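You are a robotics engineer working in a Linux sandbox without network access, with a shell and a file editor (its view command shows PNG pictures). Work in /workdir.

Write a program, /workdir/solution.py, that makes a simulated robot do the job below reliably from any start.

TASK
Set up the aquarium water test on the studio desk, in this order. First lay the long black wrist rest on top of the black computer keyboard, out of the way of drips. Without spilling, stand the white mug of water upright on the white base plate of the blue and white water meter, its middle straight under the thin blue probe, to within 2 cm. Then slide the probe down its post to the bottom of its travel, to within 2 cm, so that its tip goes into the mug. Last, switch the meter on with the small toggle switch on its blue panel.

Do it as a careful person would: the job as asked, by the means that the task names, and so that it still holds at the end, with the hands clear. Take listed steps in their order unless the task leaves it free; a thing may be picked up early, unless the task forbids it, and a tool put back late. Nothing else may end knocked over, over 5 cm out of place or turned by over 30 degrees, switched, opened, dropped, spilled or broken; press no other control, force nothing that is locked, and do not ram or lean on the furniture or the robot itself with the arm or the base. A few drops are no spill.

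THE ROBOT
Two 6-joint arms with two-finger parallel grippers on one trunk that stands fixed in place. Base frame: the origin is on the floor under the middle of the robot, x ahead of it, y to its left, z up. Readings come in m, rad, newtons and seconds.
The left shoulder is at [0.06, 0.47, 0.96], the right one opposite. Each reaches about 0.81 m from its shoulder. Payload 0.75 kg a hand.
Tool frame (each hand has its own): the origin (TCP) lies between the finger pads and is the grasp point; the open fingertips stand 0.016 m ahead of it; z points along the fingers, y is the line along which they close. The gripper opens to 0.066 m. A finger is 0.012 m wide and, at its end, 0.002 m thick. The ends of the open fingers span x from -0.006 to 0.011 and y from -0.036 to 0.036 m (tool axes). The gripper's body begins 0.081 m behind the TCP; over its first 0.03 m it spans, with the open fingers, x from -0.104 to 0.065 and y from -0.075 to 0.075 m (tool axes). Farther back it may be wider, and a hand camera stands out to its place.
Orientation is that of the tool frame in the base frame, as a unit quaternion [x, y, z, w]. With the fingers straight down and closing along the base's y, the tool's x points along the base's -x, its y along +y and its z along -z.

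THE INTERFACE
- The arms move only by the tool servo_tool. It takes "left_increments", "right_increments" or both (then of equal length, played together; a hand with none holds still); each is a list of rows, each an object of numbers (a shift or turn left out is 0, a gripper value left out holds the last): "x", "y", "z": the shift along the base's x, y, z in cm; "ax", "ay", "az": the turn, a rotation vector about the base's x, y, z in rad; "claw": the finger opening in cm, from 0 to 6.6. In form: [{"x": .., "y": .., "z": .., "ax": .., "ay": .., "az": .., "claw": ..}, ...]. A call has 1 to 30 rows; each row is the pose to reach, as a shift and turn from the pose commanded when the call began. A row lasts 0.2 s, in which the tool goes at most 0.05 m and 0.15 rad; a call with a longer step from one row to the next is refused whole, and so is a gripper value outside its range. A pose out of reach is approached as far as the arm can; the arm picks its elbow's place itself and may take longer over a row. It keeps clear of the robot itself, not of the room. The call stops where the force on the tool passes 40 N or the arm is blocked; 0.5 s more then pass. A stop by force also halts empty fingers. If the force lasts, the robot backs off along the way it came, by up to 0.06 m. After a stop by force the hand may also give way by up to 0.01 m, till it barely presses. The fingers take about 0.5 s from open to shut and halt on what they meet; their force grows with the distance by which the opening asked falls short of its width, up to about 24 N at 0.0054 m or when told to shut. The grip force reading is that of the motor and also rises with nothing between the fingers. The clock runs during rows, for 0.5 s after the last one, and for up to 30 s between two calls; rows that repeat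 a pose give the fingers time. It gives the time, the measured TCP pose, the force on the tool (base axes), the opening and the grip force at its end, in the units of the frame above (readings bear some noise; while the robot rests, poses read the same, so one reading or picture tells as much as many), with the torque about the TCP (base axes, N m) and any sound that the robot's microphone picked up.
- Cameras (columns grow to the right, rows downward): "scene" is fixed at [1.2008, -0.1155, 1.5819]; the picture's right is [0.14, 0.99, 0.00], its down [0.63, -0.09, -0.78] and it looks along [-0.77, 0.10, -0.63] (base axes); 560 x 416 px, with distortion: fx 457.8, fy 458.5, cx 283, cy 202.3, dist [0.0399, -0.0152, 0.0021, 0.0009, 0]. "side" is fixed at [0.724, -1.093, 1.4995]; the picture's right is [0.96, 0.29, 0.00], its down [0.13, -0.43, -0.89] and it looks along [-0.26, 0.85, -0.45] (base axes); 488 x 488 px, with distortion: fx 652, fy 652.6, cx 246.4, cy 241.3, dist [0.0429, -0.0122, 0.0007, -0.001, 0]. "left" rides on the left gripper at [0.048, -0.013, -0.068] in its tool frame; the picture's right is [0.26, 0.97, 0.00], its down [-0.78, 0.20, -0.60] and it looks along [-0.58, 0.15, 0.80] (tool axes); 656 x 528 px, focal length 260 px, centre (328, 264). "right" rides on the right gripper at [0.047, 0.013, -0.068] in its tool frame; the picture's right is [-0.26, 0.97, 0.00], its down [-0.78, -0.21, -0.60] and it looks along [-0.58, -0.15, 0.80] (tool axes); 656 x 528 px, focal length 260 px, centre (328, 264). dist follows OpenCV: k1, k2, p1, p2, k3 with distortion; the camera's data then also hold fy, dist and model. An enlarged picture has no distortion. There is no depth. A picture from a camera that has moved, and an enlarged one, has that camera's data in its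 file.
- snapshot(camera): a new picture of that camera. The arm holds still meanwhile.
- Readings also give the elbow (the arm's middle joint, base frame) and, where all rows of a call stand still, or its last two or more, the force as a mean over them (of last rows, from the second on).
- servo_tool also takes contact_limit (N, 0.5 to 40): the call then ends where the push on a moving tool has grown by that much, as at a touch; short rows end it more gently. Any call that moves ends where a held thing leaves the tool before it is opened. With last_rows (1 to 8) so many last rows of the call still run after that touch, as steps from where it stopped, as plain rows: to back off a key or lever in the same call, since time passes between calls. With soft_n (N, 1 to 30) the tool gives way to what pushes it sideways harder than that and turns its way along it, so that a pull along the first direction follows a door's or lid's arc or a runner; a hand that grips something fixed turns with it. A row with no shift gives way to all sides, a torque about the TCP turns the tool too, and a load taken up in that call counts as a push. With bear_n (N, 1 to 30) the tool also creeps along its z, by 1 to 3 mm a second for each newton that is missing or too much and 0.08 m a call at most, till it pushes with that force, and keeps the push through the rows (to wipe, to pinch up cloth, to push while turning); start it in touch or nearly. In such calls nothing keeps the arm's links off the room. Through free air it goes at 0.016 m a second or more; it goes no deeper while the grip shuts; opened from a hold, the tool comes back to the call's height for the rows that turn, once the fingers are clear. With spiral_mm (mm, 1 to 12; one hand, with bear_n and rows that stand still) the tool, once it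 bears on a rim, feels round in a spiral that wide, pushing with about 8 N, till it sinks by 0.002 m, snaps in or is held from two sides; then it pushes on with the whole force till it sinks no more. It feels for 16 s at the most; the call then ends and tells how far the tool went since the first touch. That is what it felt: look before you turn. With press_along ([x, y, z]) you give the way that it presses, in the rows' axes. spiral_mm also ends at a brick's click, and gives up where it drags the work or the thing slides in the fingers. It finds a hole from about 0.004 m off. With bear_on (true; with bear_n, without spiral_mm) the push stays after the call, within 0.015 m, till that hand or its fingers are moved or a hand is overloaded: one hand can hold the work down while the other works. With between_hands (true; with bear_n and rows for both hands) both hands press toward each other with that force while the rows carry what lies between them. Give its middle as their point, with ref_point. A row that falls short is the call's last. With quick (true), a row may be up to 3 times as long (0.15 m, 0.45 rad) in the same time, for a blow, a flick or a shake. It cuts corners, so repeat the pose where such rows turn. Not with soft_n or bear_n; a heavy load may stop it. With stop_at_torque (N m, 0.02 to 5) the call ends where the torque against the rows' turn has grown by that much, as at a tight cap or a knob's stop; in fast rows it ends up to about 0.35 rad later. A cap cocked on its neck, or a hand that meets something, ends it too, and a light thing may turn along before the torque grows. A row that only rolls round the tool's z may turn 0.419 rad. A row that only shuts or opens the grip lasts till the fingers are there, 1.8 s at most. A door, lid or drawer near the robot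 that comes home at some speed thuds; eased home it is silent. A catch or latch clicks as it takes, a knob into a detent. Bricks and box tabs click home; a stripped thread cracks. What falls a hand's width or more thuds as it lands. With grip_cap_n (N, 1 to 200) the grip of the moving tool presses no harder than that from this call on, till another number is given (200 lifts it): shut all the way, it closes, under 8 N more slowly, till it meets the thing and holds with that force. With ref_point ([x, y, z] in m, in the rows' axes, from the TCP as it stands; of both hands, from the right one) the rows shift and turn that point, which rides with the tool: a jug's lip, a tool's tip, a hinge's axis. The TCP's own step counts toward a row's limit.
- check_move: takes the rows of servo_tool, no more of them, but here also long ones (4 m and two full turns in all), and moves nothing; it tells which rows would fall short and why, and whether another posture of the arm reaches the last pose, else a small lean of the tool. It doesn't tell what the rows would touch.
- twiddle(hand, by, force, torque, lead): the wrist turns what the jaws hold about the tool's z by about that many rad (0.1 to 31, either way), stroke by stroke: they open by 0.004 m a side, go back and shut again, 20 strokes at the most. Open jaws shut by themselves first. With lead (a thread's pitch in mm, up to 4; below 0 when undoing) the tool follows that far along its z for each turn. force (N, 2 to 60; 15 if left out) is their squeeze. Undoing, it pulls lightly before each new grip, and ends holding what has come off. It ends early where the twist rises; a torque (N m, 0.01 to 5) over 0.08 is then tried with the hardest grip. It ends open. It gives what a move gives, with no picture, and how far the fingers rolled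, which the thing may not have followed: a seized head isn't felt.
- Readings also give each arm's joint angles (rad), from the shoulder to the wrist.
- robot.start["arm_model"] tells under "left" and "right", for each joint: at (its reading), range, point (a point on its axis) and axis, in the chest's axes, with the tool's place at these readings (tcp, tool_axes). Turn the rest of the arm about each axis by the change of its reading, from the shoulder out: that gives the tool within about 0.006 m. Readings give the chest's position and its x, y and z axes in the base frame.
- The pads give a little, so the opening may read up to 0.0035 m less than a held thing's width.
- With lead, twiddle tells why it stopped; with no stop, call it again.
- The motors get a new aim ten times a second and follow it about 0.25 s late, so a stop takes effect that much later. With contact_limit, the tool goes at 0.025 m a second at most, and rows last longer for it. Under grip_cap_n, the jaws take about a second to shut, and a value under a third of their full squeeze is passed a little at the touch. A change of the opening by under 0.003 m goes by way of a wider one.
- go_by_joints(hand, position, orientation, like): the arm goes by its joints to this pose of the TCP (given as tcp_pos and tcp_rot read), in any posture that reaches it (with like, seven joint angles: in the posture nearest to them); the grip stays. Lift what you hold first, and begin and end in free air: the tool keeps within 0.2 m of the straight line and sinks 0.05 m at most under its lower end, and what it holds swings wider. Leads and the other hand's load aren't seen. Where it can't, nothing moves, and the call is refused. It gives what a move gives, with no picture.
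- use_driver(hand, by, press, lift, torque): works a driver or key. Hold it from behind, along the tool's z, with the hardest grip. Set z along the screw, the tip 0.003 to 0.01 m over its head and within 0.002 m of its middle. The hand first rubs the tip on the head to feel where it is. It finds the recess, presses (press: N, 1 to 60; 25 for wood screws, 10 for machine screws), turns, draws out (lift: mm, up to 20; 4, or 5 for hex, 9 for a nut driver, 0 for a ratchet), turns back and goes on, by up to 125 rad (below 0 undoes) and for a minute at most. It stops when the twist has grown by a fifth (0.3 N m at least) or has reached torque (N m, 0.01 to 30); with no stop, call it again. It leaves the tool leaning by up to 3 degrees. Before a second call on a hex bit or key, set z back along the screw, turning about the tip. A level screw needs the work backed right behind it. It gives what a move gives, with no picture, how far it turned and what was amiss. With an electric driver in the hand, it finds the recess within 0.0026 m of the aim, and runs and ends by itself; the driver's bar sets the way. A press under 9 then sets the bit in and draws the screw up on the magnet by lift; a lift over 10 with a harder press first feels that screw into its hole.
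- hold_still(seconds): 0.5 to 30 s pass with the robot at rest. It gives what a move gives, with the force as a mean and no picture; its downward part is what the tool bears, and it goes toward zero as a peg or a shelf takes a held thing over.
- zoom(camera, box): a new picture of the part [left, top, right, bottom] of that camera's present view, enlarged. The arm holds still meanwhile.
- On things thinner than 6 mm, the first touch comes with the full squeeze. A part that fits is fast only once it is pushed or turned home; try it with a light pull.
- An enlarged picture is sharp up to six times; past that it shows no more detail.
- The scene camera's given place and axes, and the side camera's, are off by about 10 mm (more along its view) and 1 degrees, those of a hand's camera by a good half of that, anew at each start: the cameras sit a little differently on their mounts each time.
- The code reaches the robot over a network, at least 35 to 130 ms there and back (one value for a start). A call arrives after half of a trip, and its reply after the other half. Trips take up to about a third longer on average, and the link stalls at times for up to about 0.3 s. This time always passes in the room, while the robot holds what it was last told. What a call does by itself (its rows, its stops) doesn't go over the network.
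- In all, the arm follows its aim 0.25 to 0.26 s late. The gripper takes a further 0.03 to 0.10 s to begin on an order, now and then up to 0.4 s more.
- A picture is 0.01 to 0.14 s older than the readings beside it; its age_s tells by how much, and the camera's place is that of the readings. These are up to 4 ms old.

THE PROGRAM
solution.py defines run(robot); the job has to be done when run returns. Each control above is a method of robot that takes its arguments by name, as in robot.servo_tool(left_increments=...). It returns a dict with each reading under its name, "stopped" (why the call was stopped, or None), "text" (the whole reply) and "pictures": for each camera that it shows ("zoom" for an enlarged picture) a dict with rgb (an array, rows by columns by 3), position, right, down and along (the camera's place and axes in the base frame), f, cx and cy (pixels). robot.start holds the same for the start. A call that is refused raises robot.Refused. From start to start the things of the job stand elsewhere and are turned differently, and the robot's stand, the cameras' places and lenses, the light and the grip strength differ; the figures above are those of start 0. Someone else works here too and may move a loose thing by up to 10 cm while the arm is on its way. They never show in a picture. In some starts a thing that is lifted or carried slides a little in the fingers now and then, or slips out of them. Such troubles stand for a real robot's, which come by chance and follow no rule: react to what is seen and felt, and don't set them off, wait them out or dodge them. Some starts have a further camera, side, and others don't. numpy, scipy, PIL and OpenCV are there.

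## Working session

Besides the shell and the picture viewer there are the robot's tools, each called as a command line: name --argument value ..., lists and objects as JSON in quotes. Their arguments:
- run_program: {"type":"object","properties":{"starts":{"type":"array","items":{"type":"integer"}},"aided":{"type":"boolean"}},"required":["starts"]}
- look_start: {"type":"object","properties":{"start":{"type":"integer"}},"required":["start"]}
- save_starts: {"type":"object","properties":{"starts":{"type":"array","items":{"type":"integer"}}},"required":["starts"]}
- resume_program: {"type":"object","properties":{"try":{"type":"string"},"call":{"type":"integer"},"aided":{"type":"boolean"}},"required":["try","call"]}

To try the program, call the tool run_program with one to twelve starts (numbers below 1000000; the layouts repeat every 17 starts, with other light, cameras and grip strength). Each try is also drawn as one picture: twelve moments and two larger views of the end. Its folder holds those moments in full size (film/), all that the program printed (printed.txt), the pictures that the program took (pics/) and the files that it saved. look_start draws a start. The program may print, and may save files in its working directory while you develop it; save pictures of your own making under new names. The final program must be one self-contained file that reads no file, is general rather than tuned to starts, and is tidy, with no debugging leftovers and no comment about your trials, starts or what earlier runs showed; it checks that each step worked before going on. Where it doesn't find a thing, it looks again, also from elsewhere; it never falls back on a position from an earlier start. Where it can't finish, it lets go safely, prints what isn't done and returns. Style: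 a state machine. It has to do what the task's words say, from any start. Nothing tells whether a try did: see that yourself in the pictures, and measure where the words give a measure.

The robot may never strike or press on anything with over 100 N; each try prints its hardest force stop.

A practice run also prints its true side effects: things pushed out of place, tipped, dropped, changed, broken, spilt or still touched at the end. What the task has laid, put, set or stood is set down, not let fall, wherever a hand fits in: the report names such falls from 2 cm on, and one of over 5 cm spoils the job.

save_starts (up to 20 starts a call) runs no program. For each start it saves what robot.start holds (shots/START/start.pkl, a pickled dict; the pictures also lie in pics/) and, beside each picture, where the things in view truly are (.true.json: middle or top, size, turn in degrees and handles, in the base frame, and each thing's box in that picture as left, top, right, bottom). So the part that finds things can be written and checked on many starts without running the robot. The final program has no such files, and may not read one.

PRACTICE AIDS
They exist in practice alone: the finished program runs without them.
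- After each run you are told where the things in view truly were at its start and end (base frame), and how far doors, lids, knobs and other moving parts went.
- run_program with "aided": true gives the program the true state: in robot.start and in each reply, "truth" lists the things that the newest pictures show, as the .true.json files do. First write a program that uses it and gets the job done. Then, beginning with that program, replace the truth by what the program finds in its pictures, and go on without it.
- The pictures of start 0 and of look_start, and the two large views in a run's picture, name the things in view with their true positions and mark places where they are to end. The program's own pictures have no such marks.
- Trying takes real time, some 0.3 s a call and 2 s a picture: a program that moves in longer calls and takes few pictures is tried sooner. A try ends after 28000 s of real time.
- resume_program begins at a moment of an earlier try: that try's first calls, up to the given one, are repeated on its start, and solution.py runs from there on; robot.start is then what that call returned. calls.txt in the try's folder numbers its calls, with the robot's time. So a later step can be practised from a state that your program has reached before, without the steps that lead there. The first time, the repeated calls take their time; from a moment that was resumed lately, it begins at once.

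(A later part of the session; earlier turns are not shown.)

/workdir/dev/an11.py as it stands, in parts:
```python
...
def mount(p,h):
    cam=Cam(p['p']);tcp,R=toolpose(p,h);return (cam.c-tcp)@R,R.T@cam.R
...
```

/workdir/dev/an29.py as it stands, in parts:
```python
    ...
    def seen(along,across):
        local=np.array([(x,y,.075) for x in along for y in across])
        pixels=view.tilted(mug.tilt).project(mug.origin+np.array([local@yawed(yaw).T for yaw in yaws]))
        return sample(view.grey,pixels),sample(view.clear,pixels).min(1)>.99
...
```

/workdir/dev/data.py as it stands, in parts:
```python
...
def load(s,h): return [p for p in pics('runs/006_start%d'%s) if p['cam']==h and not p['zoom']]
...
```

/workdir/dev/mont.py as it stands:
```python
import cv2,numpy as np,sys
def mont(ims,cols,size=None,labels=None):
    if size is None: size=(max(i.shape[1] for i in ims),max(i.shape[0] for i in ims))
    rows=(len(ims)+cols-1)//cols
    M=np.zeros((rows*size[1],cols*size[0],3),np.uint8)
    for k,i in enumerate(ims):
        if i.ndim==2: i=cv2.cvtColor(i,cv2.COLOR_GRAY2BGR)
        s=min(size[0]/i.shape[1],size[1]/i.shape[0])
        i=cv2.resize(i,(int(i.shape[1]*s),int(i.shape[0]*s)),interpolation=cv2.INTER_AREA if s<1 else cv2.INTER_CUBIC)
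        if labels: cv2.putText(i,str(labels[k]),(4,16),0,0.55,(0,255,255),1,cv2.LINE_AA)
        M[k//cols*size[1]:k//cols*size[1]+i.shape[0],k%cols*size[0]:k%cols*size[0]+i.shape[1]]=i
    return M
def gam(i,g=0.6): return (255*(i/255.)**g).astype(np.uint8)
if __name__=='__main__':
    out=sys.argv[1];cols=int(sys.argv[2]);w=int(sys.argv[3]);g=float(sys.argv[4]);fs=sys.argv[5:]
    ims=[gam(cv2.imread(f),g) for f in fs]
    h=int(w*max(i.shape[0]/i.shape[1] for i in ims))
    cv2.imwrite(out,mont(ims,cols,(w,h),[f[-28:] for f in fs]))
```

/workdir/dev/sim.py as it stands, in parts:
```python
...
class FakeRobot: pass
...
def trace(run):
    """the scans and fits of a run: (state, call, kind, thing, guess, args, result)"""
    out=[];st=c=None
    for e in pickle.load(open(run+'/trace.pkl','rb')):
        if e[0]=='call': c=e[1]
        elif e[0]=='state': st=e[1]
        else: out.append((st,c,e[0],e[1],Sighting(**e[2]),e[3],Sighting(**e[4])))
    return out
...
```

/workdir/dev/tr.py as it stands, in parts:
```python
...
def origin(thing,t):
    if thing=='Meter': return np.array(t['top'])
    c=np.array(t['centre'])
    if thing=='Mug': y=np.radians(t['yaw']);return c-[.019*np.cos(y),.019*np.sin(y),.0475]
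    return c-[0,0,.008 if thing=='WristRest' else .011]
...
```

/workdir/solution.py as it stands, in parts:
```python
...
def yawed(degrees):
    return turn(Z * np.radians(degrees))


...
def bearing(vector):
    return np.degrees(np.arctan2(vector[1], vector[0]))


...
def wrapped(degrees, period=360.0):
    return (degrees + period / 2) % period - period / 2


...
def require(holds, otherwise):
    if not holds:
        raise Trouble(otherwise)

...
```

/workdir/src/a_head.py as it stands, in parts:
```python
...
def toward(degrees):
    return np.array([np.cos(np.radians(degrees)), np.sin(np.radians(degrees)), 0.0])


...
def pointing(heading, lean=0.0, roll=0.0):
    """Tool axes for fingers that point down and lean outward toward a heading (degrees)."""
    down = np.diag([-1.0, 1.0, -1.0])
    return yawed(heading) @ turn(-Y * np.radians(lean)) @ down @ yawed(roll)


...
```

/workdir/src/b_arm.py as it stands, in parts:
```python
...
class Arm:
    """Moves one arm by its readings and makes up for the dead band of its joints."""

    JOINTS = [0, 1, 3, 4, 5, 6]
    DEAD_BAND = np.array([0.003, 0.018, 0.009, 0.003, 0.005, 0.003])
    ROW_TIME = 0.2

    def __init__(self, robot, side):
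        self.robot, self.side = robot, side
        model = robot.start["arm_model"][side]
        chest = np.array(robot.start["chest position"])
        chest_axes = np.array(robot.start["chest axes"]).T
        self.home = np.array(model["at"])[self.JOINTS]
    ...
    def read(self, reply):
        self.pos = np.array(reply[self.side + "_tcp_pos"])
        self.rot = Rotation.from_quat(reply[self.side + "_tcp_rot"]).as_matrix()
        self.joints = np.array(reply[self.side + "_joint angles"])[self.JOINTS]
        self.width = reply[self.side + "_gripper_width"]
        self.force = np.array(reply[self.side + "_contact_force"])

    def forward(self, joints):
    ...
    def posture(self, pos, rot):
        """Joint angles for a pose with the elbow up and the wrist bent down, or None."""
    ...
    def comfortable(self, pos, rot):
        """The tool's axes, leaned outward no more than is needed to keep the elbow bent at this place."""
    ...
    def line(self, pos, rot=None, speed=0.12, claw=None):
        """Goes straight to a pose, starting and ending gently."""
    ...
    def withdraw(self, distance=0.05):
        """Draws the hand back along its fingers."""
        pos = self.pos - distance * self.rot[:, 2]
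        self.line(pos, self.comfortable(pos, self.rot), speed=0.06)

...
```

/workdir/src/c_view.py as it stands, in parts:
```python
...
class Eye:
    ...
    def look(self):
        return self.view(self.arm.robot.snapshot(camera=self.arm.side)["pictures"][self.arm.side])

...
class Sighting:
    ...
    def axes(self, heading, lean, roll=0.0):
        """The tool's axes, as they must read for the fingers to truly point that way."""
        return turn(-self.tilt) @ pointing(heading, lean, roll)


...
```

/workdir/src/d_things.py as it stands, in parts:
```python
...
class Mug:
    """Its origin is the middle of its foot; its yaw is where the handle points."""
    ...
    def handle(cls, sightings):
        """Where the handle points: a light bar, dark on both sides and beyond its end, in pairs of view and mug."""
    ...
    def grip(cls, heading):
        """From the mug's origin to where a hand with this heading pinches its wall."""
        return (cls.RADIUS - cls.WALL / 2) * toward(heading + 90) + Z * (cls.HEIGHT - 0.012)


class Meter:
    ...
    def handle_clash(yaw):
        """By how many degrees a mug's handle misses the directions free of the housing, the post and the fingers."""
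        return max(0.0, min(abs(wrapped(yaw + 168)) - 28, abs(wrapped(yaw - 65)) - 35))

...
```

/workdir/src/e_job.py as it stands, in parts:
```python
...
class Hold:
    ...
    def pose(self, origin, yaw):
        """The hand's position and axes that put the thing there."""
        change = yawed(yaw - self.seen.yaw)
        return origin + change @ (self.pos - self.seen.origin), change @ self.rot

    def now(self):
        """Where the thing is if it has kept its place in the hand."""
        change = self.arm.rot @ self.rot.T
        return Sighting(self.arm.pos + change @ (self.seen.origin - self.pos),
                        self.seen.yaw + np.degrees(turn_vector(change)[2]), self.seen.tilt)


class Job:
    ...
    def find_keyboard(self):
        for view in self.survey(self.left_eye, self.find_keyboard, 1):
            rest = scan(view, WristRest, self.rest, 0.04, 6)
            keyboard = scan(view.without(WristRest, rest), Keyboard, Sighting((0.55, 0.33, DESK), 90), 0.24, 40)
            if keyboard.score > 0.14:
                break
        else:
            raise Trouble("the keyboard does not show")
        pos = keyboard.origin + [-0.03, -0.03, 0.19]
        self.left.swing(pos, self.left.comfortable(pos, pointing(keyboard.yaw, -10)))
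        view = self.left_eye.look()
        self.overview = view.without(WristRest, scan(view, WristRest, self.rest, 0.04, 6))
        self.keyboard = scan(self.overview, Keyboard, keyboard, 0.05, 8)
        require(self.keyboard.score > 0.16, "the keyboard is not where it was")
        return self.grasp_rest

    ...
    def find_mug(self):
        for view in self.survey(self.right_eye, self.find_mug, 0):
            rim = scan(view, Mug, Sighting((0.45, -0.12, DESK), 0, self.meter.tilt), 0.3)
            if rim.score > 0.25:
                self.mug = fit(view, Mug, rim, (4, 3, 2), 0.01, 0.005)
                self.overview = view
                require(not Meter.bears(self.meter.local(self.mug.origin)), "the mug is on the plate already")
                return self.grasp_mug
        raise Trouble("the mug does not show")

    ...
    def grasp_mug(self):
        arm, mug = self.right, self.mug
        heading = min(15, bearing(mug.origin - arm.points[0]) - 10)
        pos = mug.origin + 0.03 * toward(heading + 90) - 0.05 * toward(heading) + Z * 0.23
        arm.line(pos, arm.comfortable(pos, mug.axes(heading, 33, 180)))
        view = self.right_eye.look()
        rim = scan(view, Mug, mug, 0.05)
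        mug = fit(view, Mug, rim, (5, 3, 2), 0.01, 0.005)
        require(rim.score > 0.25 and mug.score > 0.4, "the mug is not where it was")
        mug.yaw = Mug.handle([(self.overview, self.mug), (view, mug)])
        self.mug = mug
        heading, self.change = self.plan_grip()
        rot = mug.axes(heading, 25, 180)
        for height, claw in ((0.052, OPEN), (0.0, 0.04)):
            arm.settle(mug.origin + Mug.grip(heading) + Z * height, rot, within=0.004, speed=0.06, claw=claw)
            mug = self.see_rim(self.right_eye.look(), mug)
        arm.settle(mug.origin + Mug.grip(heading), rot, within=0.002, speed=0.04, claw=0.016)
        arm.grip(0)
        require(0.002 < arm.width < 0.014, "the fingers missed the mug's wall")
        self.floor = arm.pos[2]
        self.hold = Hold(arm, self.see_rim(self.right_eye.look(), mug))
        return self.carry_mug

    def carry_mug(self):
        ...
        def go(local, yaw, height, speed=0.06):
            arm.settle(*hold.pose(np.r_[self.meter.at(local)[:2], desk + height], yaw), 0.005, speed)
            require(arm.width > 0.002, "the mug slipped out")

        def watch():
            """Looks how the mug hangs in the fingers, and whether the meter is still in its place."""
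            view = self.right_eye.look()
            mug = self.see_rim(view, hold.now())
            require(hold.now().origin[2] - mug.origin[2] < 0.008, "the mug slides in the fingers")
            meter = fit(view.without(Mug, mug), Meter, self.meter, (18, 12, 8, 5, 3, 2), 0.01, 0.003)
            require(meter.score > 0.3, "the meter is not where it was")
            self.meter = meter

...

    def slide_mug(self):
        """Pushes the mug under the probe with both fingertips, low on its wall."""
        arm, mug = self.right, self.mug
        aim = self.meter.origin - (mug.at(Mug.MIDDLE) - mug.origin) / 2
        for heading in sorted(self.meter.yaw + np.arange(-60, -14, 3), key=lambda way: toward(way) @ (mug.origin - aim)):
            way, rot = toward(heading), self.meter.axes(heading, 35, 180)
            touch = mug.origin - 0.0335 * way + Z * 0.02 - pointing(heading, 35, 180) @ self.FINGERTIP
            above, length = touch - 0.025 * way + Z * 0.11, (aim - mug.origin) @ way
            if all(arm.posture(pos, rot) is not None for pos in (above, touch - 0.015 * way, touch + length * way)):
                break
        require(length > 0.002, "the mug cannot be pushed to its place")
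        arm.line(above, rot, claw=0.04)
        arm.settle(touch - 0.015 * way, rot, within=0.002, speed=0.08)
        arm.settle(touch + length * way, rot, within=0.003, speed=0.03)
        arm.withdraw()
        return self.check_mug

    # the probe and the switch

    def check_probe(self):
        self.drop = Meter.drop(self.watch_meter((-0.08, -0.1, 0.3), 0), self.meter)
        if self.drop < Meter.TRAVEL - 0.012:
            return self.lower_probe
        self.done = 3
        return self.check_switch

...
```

View /workdir/dev/m1.png

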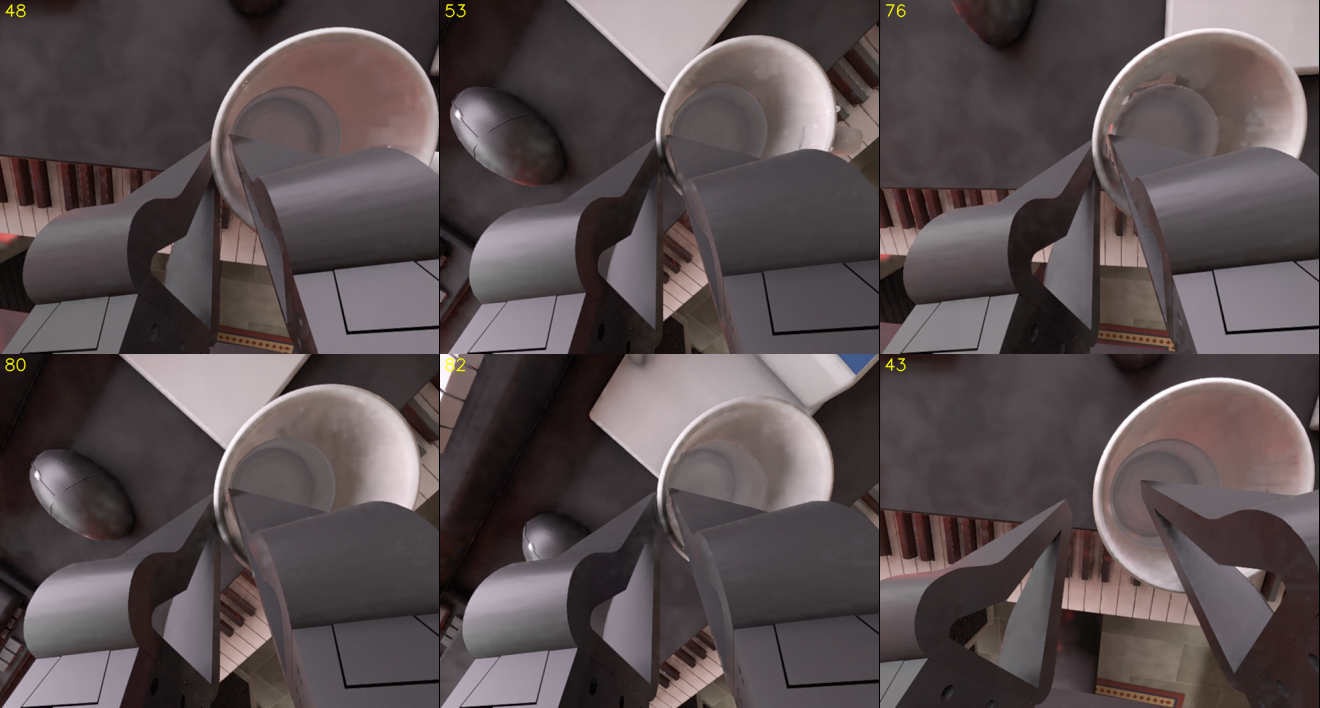

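```bash
cd /workdir && python - <<'EOF'
import sys;sys.path.insert(0,'dev')
from sim import *
for run in ['runs/011_start15','runs/011_start17','runs/011_start24','runs/011_start21']:
  L=pickle.load(open(run+'/log.pkl','rb'));st=None;print(run)
  for e in pickle.load(open(run+'/trace.pkl','rb')):
    if e[0]=='state': st=e[1]
    if e[0]=='call' and st=='lay_rest' and L[e[1]][0]!='snapshot':
        r=L[e[1]][2];t=[t for t in r['truth'] if t['name']=='wrist rest'][0]
        print(' ',e[1],r['left_tcp_pos'],r['left_gripper_width'],r['left_gripper_force'],t['centre'],t.get('tilt'),t.get('foot_top_z'),np.round(r['left_contact_force']))
r=FakeRobot();r.start=L[0][2];arm=Arm(r,'right')
for S in [(.52,-.196),(.52,-.246),(.52,-.296),(.57,-.296)]:
  for lean in (28,35):
    o=[]
    for h in range(-70,11,5):
        way=toward(h);rot=pointing(h,lean,180);m=np.array([S[0]-.04,S[1]+.04,.802]);touch=m-.0335*way+Z*.02-rot@Job.FINGERTIP
        q=[arm.posture(p,rot) for p in (touch-.025*way+Z*.11,touch-.015*way,touch+.055*way)]
        o.append('%d:%s'%(h,'x' if any(a is None for a in q) else '%.1f'%min(a[2] for a in q)))
    print(S,lean,' '.join(o))
EOF
```

```text
runs/011_start15
  21 [0.4656, 0.344, 0.852] 0.0595 33.0 [0.464, 0.342, 0.838] 1 [0.828, 0.847] [ -1.  -1. -11.]
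  22 [0.6246, 0.2715, 0.8492] 0.0595 33.4 [0.624, 0.267, 0.831] 1 [0.82, 0.842] [-35.  10.  -3.]
  24 [0.6234, 0.2713, 0.8315] 0.0595 33.3 [0.622, 0.267, 0.814] 1 [0.804, 0.823] [17. -5.  9.]
  25 [0.6247, 0.2717, 0.8312] 0.0662 0.1 [0.622, 0.267, 0.814] 1 [0.804, 0.825] [ 8. -2.  4.]
  26 [0.6268, 0.2808, 0.8684] 0.0662 0.0 [0.622, 0.267, 0.814] 1 [0.804, 0.825] [11. -2. -6.]
runs/011_start17
  21 [0.469, 0.3563, 0.8507] 0.0593 32.7 [0.469, 0.353, 0.84] 1 [0.831, 0.849] [  0.  -0. -12.]
  22 [0.628, 0.2748, 0.8509] 0.0593 32.7 [0.625, 0.271, 0.839] 1 [0.831, 0.848] [-1.  2.  3.]
  24 [0.6219, 0.2752, 0.8289] 0.0593 33.0 [0.62, 0.271, 0.818] 1 [0.808, 0.827] [24. -8. -0.]
  25 [0.6221, 0.2752, 0.8292] 0.066 0.1 [0.62, 0.271, 0.815] 1 [0.804, 0.825] [ 7. -2. -3.]
  26 [0.6211, 0.2828, 0.8585] 0.066 0.1 [0.62, 0.271, 0.815] 1 [0.804, 0.825] [ 37. -10.  -1.]
runs/011_start24
  22 [0.4485, 0.2578, 0.8503] 0.0594 25.9 [0.45, 0.25, 0.84] 1 [0.831, 0.85] [ -1.  -1. -11.]
  23 [0.6245, 0.2833, 0.8442] 0.0594 26.1 [0.624, 0.276, 0.834] 1 [0.823, 0.844] [-30.   8.  -1.]
  25 [0.6238, 0.2837, 0.8265] 0.0594 26.0 [0.624, 0.276, 0.816] 0 [0.808, 0.825] [-19.   6.   2.]
  26 [0.6239, 0.2836, 0.8278] 0.066 0.0 [0.624, 0.276, 0.815] 1 [0.804, 0.825] [-22.   7.  -2.]
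  27 [0.6271, 0.289, 0.8633] 0.066 0.1 [0.624, 0.276, 0.815] 1 [0.804, 0.825] [34. -9. -1.]
runs/011_start21
  20 [0.4182, 0.3609, 0.853] 0.0593 33.1 [0.418, 0.36, 0.841] 0 [0.832, 0.85] [ -2.   0. -11.]
  21 [0.5753, 0.3174, 0.8447] 0.0593 32.9 [0.576, 0.317, 0.833] 1 [0.823, 0.843] [-24.   6.  -1.]
  23 [0.576, 0.3152, 0.8292] 0.0593 32.4 [0.576, 0.315, 0.818] 0 [0.809, 0.826] [4. 0. 4.]
  24 [0.5756, 0.3138, 0.8286] 0.0661 0.1 [0.576, 0.315, 0.814] 1 [0.804, 0.825] [ 6. -1.  5.]
  25 [0.5768, 0.3229, 0.8676] 0.0661 0.1 [0.576, 0.315, 0.814] 1 [0.804, 0.825] [ -2.   0. -10.]
(0.52, -0.196) 28 -70:x -65:0.3 -60:0.6 -55:0.8 -50:0.9 -45:1.1 -40:1.2 -35:1.3 -30:1.3 -25:1.4 -20:1.5 -15:1.5 -10:1.6 -5:1.6 0:1.6 5:1.6 10:1.7
(0.52, -0.196) 35 -70:x -65:x -60:0.5 -55:0.8 -50:0.9 -45:1.1 -40:1.2 -35:1.3 -30:1.4 -25:1.5 -20:1.5 -15:1.6 -10:1.6 -5:1.7 0:1.7 5:1.7 10:1.8
(0.52, -0.246) 28 -70:0.8 -65:0.9 -60:1.0 -55:1.1 -50:1.2 -45:1.3 -40:1.4 -35:1.5 -30:1.6 -25:1.6 -20:1.7 -15:1.7 -10:1.7 -5:1.7 0:1.8 5:1.8 10:1.8
(0.52, -0.246) 35 -70:0.7 -65:0.9 -60:1.0 -55:1.1 -50:1.2 -45:1.3 -40:1.4 -35:1.5 -30:1.6 -25:1.7 -20:1.7 -15:1.8 -10:1.8 -5:1.8 0:1.9 5:1.9 10:1.9
(0.52, -0.296) 28 -70:1.1 -65:1.2 -60:1.3 -55:1.4 -50:1.5 -45:1.5 -40:1.6 -35:1.7 -30:1.7 -25:1.8 -20:1.8 -15:1.8 -10:1.9 -5:1.9 0:1.9 5:1.9 10:1.9
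(0.52, -0.296) 35 -70:1.1 -65:1.2 -60:1.3 -55:1.4 -50:1.5 -45:1.5 -40:1.6 -35:1.7 -30:1.8 -25:1.8 -20:1.9 -15:1.9 -10:1.9 -5:2.0 0:2.0 5:2.0 10:2.0
(0.57, -0.296) 28 -70:0.8 -65:0.9 -60:1.1 -55:1.2 -50:1.2 -45:1.3 -40:1.4 -35:1.5 -30:1.5 -25:1.6 -20:1.6 -15:1.6 -10:1.7 -5:1.7 0:1.7 5:1.7 10:1.7
(0.57, -0.296) 35 -70:0.8 -65:0.9 -60:1.0 -55:1.2 -50:1.3 -45:1.4 -40:1.5 -35:1.5 -30:1.6 -25:1.6 -20:1.7 -15:1.7 -10:1.8 -5:1.8 0:1.8 5:1.8 10:1.8
```

```bash
cd /workdir && python - <<'EOF'
p='src/e_job.py';s=open(p).read()
def rep(a,b):
    global s
    assert s.count(a)==1,(s.count(a),a);s=s.replace(a,b)
rep('''        pos = mug.origin + 0.03 * toward(heading + 90) - 0.05 * toward(heading) + Z * 0.23
        arm.line(pos, arm.comfortable(pos, mug.axes(heading, 33, 180)))
''','''        rot = arm.comfortable(mug.origin + Z * 0.24, mug.axes(heading, 12, 180))
        arm.line(mug.origin + Z * 0.31 - rot @ self.right_eye.mount.place, rot)
''')
rep("mug.yaw = Mug.handle([(self.overview, self.mug), (view, mug)])","mug.yaw = Mug.handle([(view, mug)])")
rep('''                self.overview = view
                require(not''','''                require(not''')
rep('''            require(arm.width > 0.002, "the mug slipped out")
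''','''            self.mug = hold.now()
            require(arm.width > 0.002, "the mug slipped out")
''')
rep("mug.origin[2] < 0.008, \"the mug slides","mug.origin[2] < 0.011, \"the mug slides")
i=s.index('    def slide_mug');j=s.index('    # the probe and the switch')
s=s[:i]+'''    def slide_mug(self):
        """Pushes the mug under the probe with both fingertips, low on its wall."""
        arm = self.right
        start = self.meter.local(self.mug.origin) * [1, 1, 0]
        way = -yawed(self.mug.yaw - self.meter.yaw) @ Mug.MIDDLE / 2 - start
        course = toward(np.clip(bearing(way), -75, 0))
        require(way @ course > 0.002, "the mug cannot be pushed to its place")
        heading = np.clip(bearing(way), -50, -25)
        touch = start - 0.0335 * toward(heading) + Z * 0.02 - pointing(heading, 35, 180) @ self.FINGERTIP
        arm.line(self.meter.at(touch - 0.025 * toward(heading) + Z * 0.11), self.meter.axes(self.meter.yaw + heading, 35, 180), claw=0.04)
        self.right_eye.look()
        rot = self.meter.axes(self.meter.yaw + heading, 35, 180)
        arm.line(self.meter.at(touch - 0.02 * toward(heading) + Z * 0.05), rot, speed=0.08)
        self.right_eye.look()
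        arm.line(self.meter.at(touch - 0.018 * toward(heading)), rot, speed=0.08)
        self.right_eye.look()
        for share in (0.0, 0.6, 0.85, 1.0):
            arm.line(self.meter.at(touch + share * (way @ course) * course), rot, speed=0.03)
        self.right_eye.look()
        arm.withdraw()
        return self.check_mug

'''+s[j:]
open(p,'w').write(s)
p='src/d_things.py';s=open(p).read()
rep("min(abs(wrapped(yaw + 168)) - 28, abs(wrapped(yaw - 65)) - 35)","min(abs(wrapped(yaw + 153)) - 10, abs(wrapped(yaw - 60)) - 30)")
open(p,'w').write(s)
p='src/b_arm.py';s=open(p).read()
rep("[0.003, 0.018, 0.009, 0.003, 0.005, 0.003]","[0.003, 0.018, 0.007, 0.003, 0.004, 0.003]")
rep('''        self.force = np.array(reply[self.side + "_contact_force"])
''','')
open(p,'w').write(s)
EOF
cat > dev/exp_mug.py <<'EOF'


_Job = Job
class Job(_Job):
    """dev: skips the wrist rest, shuffles the mug about, stops after the mug"""
    SHUFFLES = 2
    def find_rest(self):
        self.done = 1; self.rng = np.random.default_rng(int(abs(self.right.pos[0]) * 1e6) + int(abs(self.right.pos[1]) * 1e4))
        return self.find_meter
    def carry_mug(self):
        if self.visits[self.carry_mug] > self.SHUFFLES: return _Job.carry_mug(self)
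        arm, hold = self.right, self.hold; desk = hold.seen.origin[2]; start = self.meter.local(hold.seen.origin)
        heading = bearing(arm.rot[:, 0]); change = (self.rng.uniform(-35, -20) if self.SIGN < 0 else self.rng.uniform(45, 60)) - heading
        goal = [self.rng.uniform(-0.135, -0.115), self.rng.uniform(0.06, 0.1), 0]
        for local, yaw, h in ((start, 0, .02), ([min(start[0], -.125), start[1], 0], 0, .02), (goal, change, .02)):
            arm.line(*hold.pose(np.r_[self.meter.at(local)[:2], desk + h], hold.seen.yaw + yaw), 0.06)
        return self.recover
    def plan_grip(self):
        if self.visits[self.carry_mug] >= self.SHUFFLES: return _Job.plan_grip(self)
        self.SIGN = getattr(self, 'SIGN', None) or self.rng.choice([-1, 1])
        for heading in (range(50, -41, -5) if self.SIGN < 0 else range(-20, 61, 5)):
            if abs(wrapped(self.mug.yaw - heading - 90)) > 45 and self.right.posture(self.mug.origin + Mug.grip(heading), self.mug.axes(heading, 25, 180)) is not None: return heading, 0
    def check_probe(self): return None
EOF
cat src/*.py dev/exp_mug.py dev/rec.py > solution.py; python -c "import solution"; grep -n "for _n in" dev/rec.py
```

```text
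27:for _n in [n for n in vars(Job) if n.split('_')[0] in ('find', 'grasp', 'lay', 'check', 'carry', 'slide', 'lower', 'flip', 'recover', 'finish')]: _state(_n)
```

```bash
cd /workdir && sed -i 's/for n in vars(Job) if/for n in dir(Job) if/' dev/rec.py && cat src/*.py dev/exp_mug.py dev/rec.py > solution.py; python -c "import solution"
```

```text
(no output)
```

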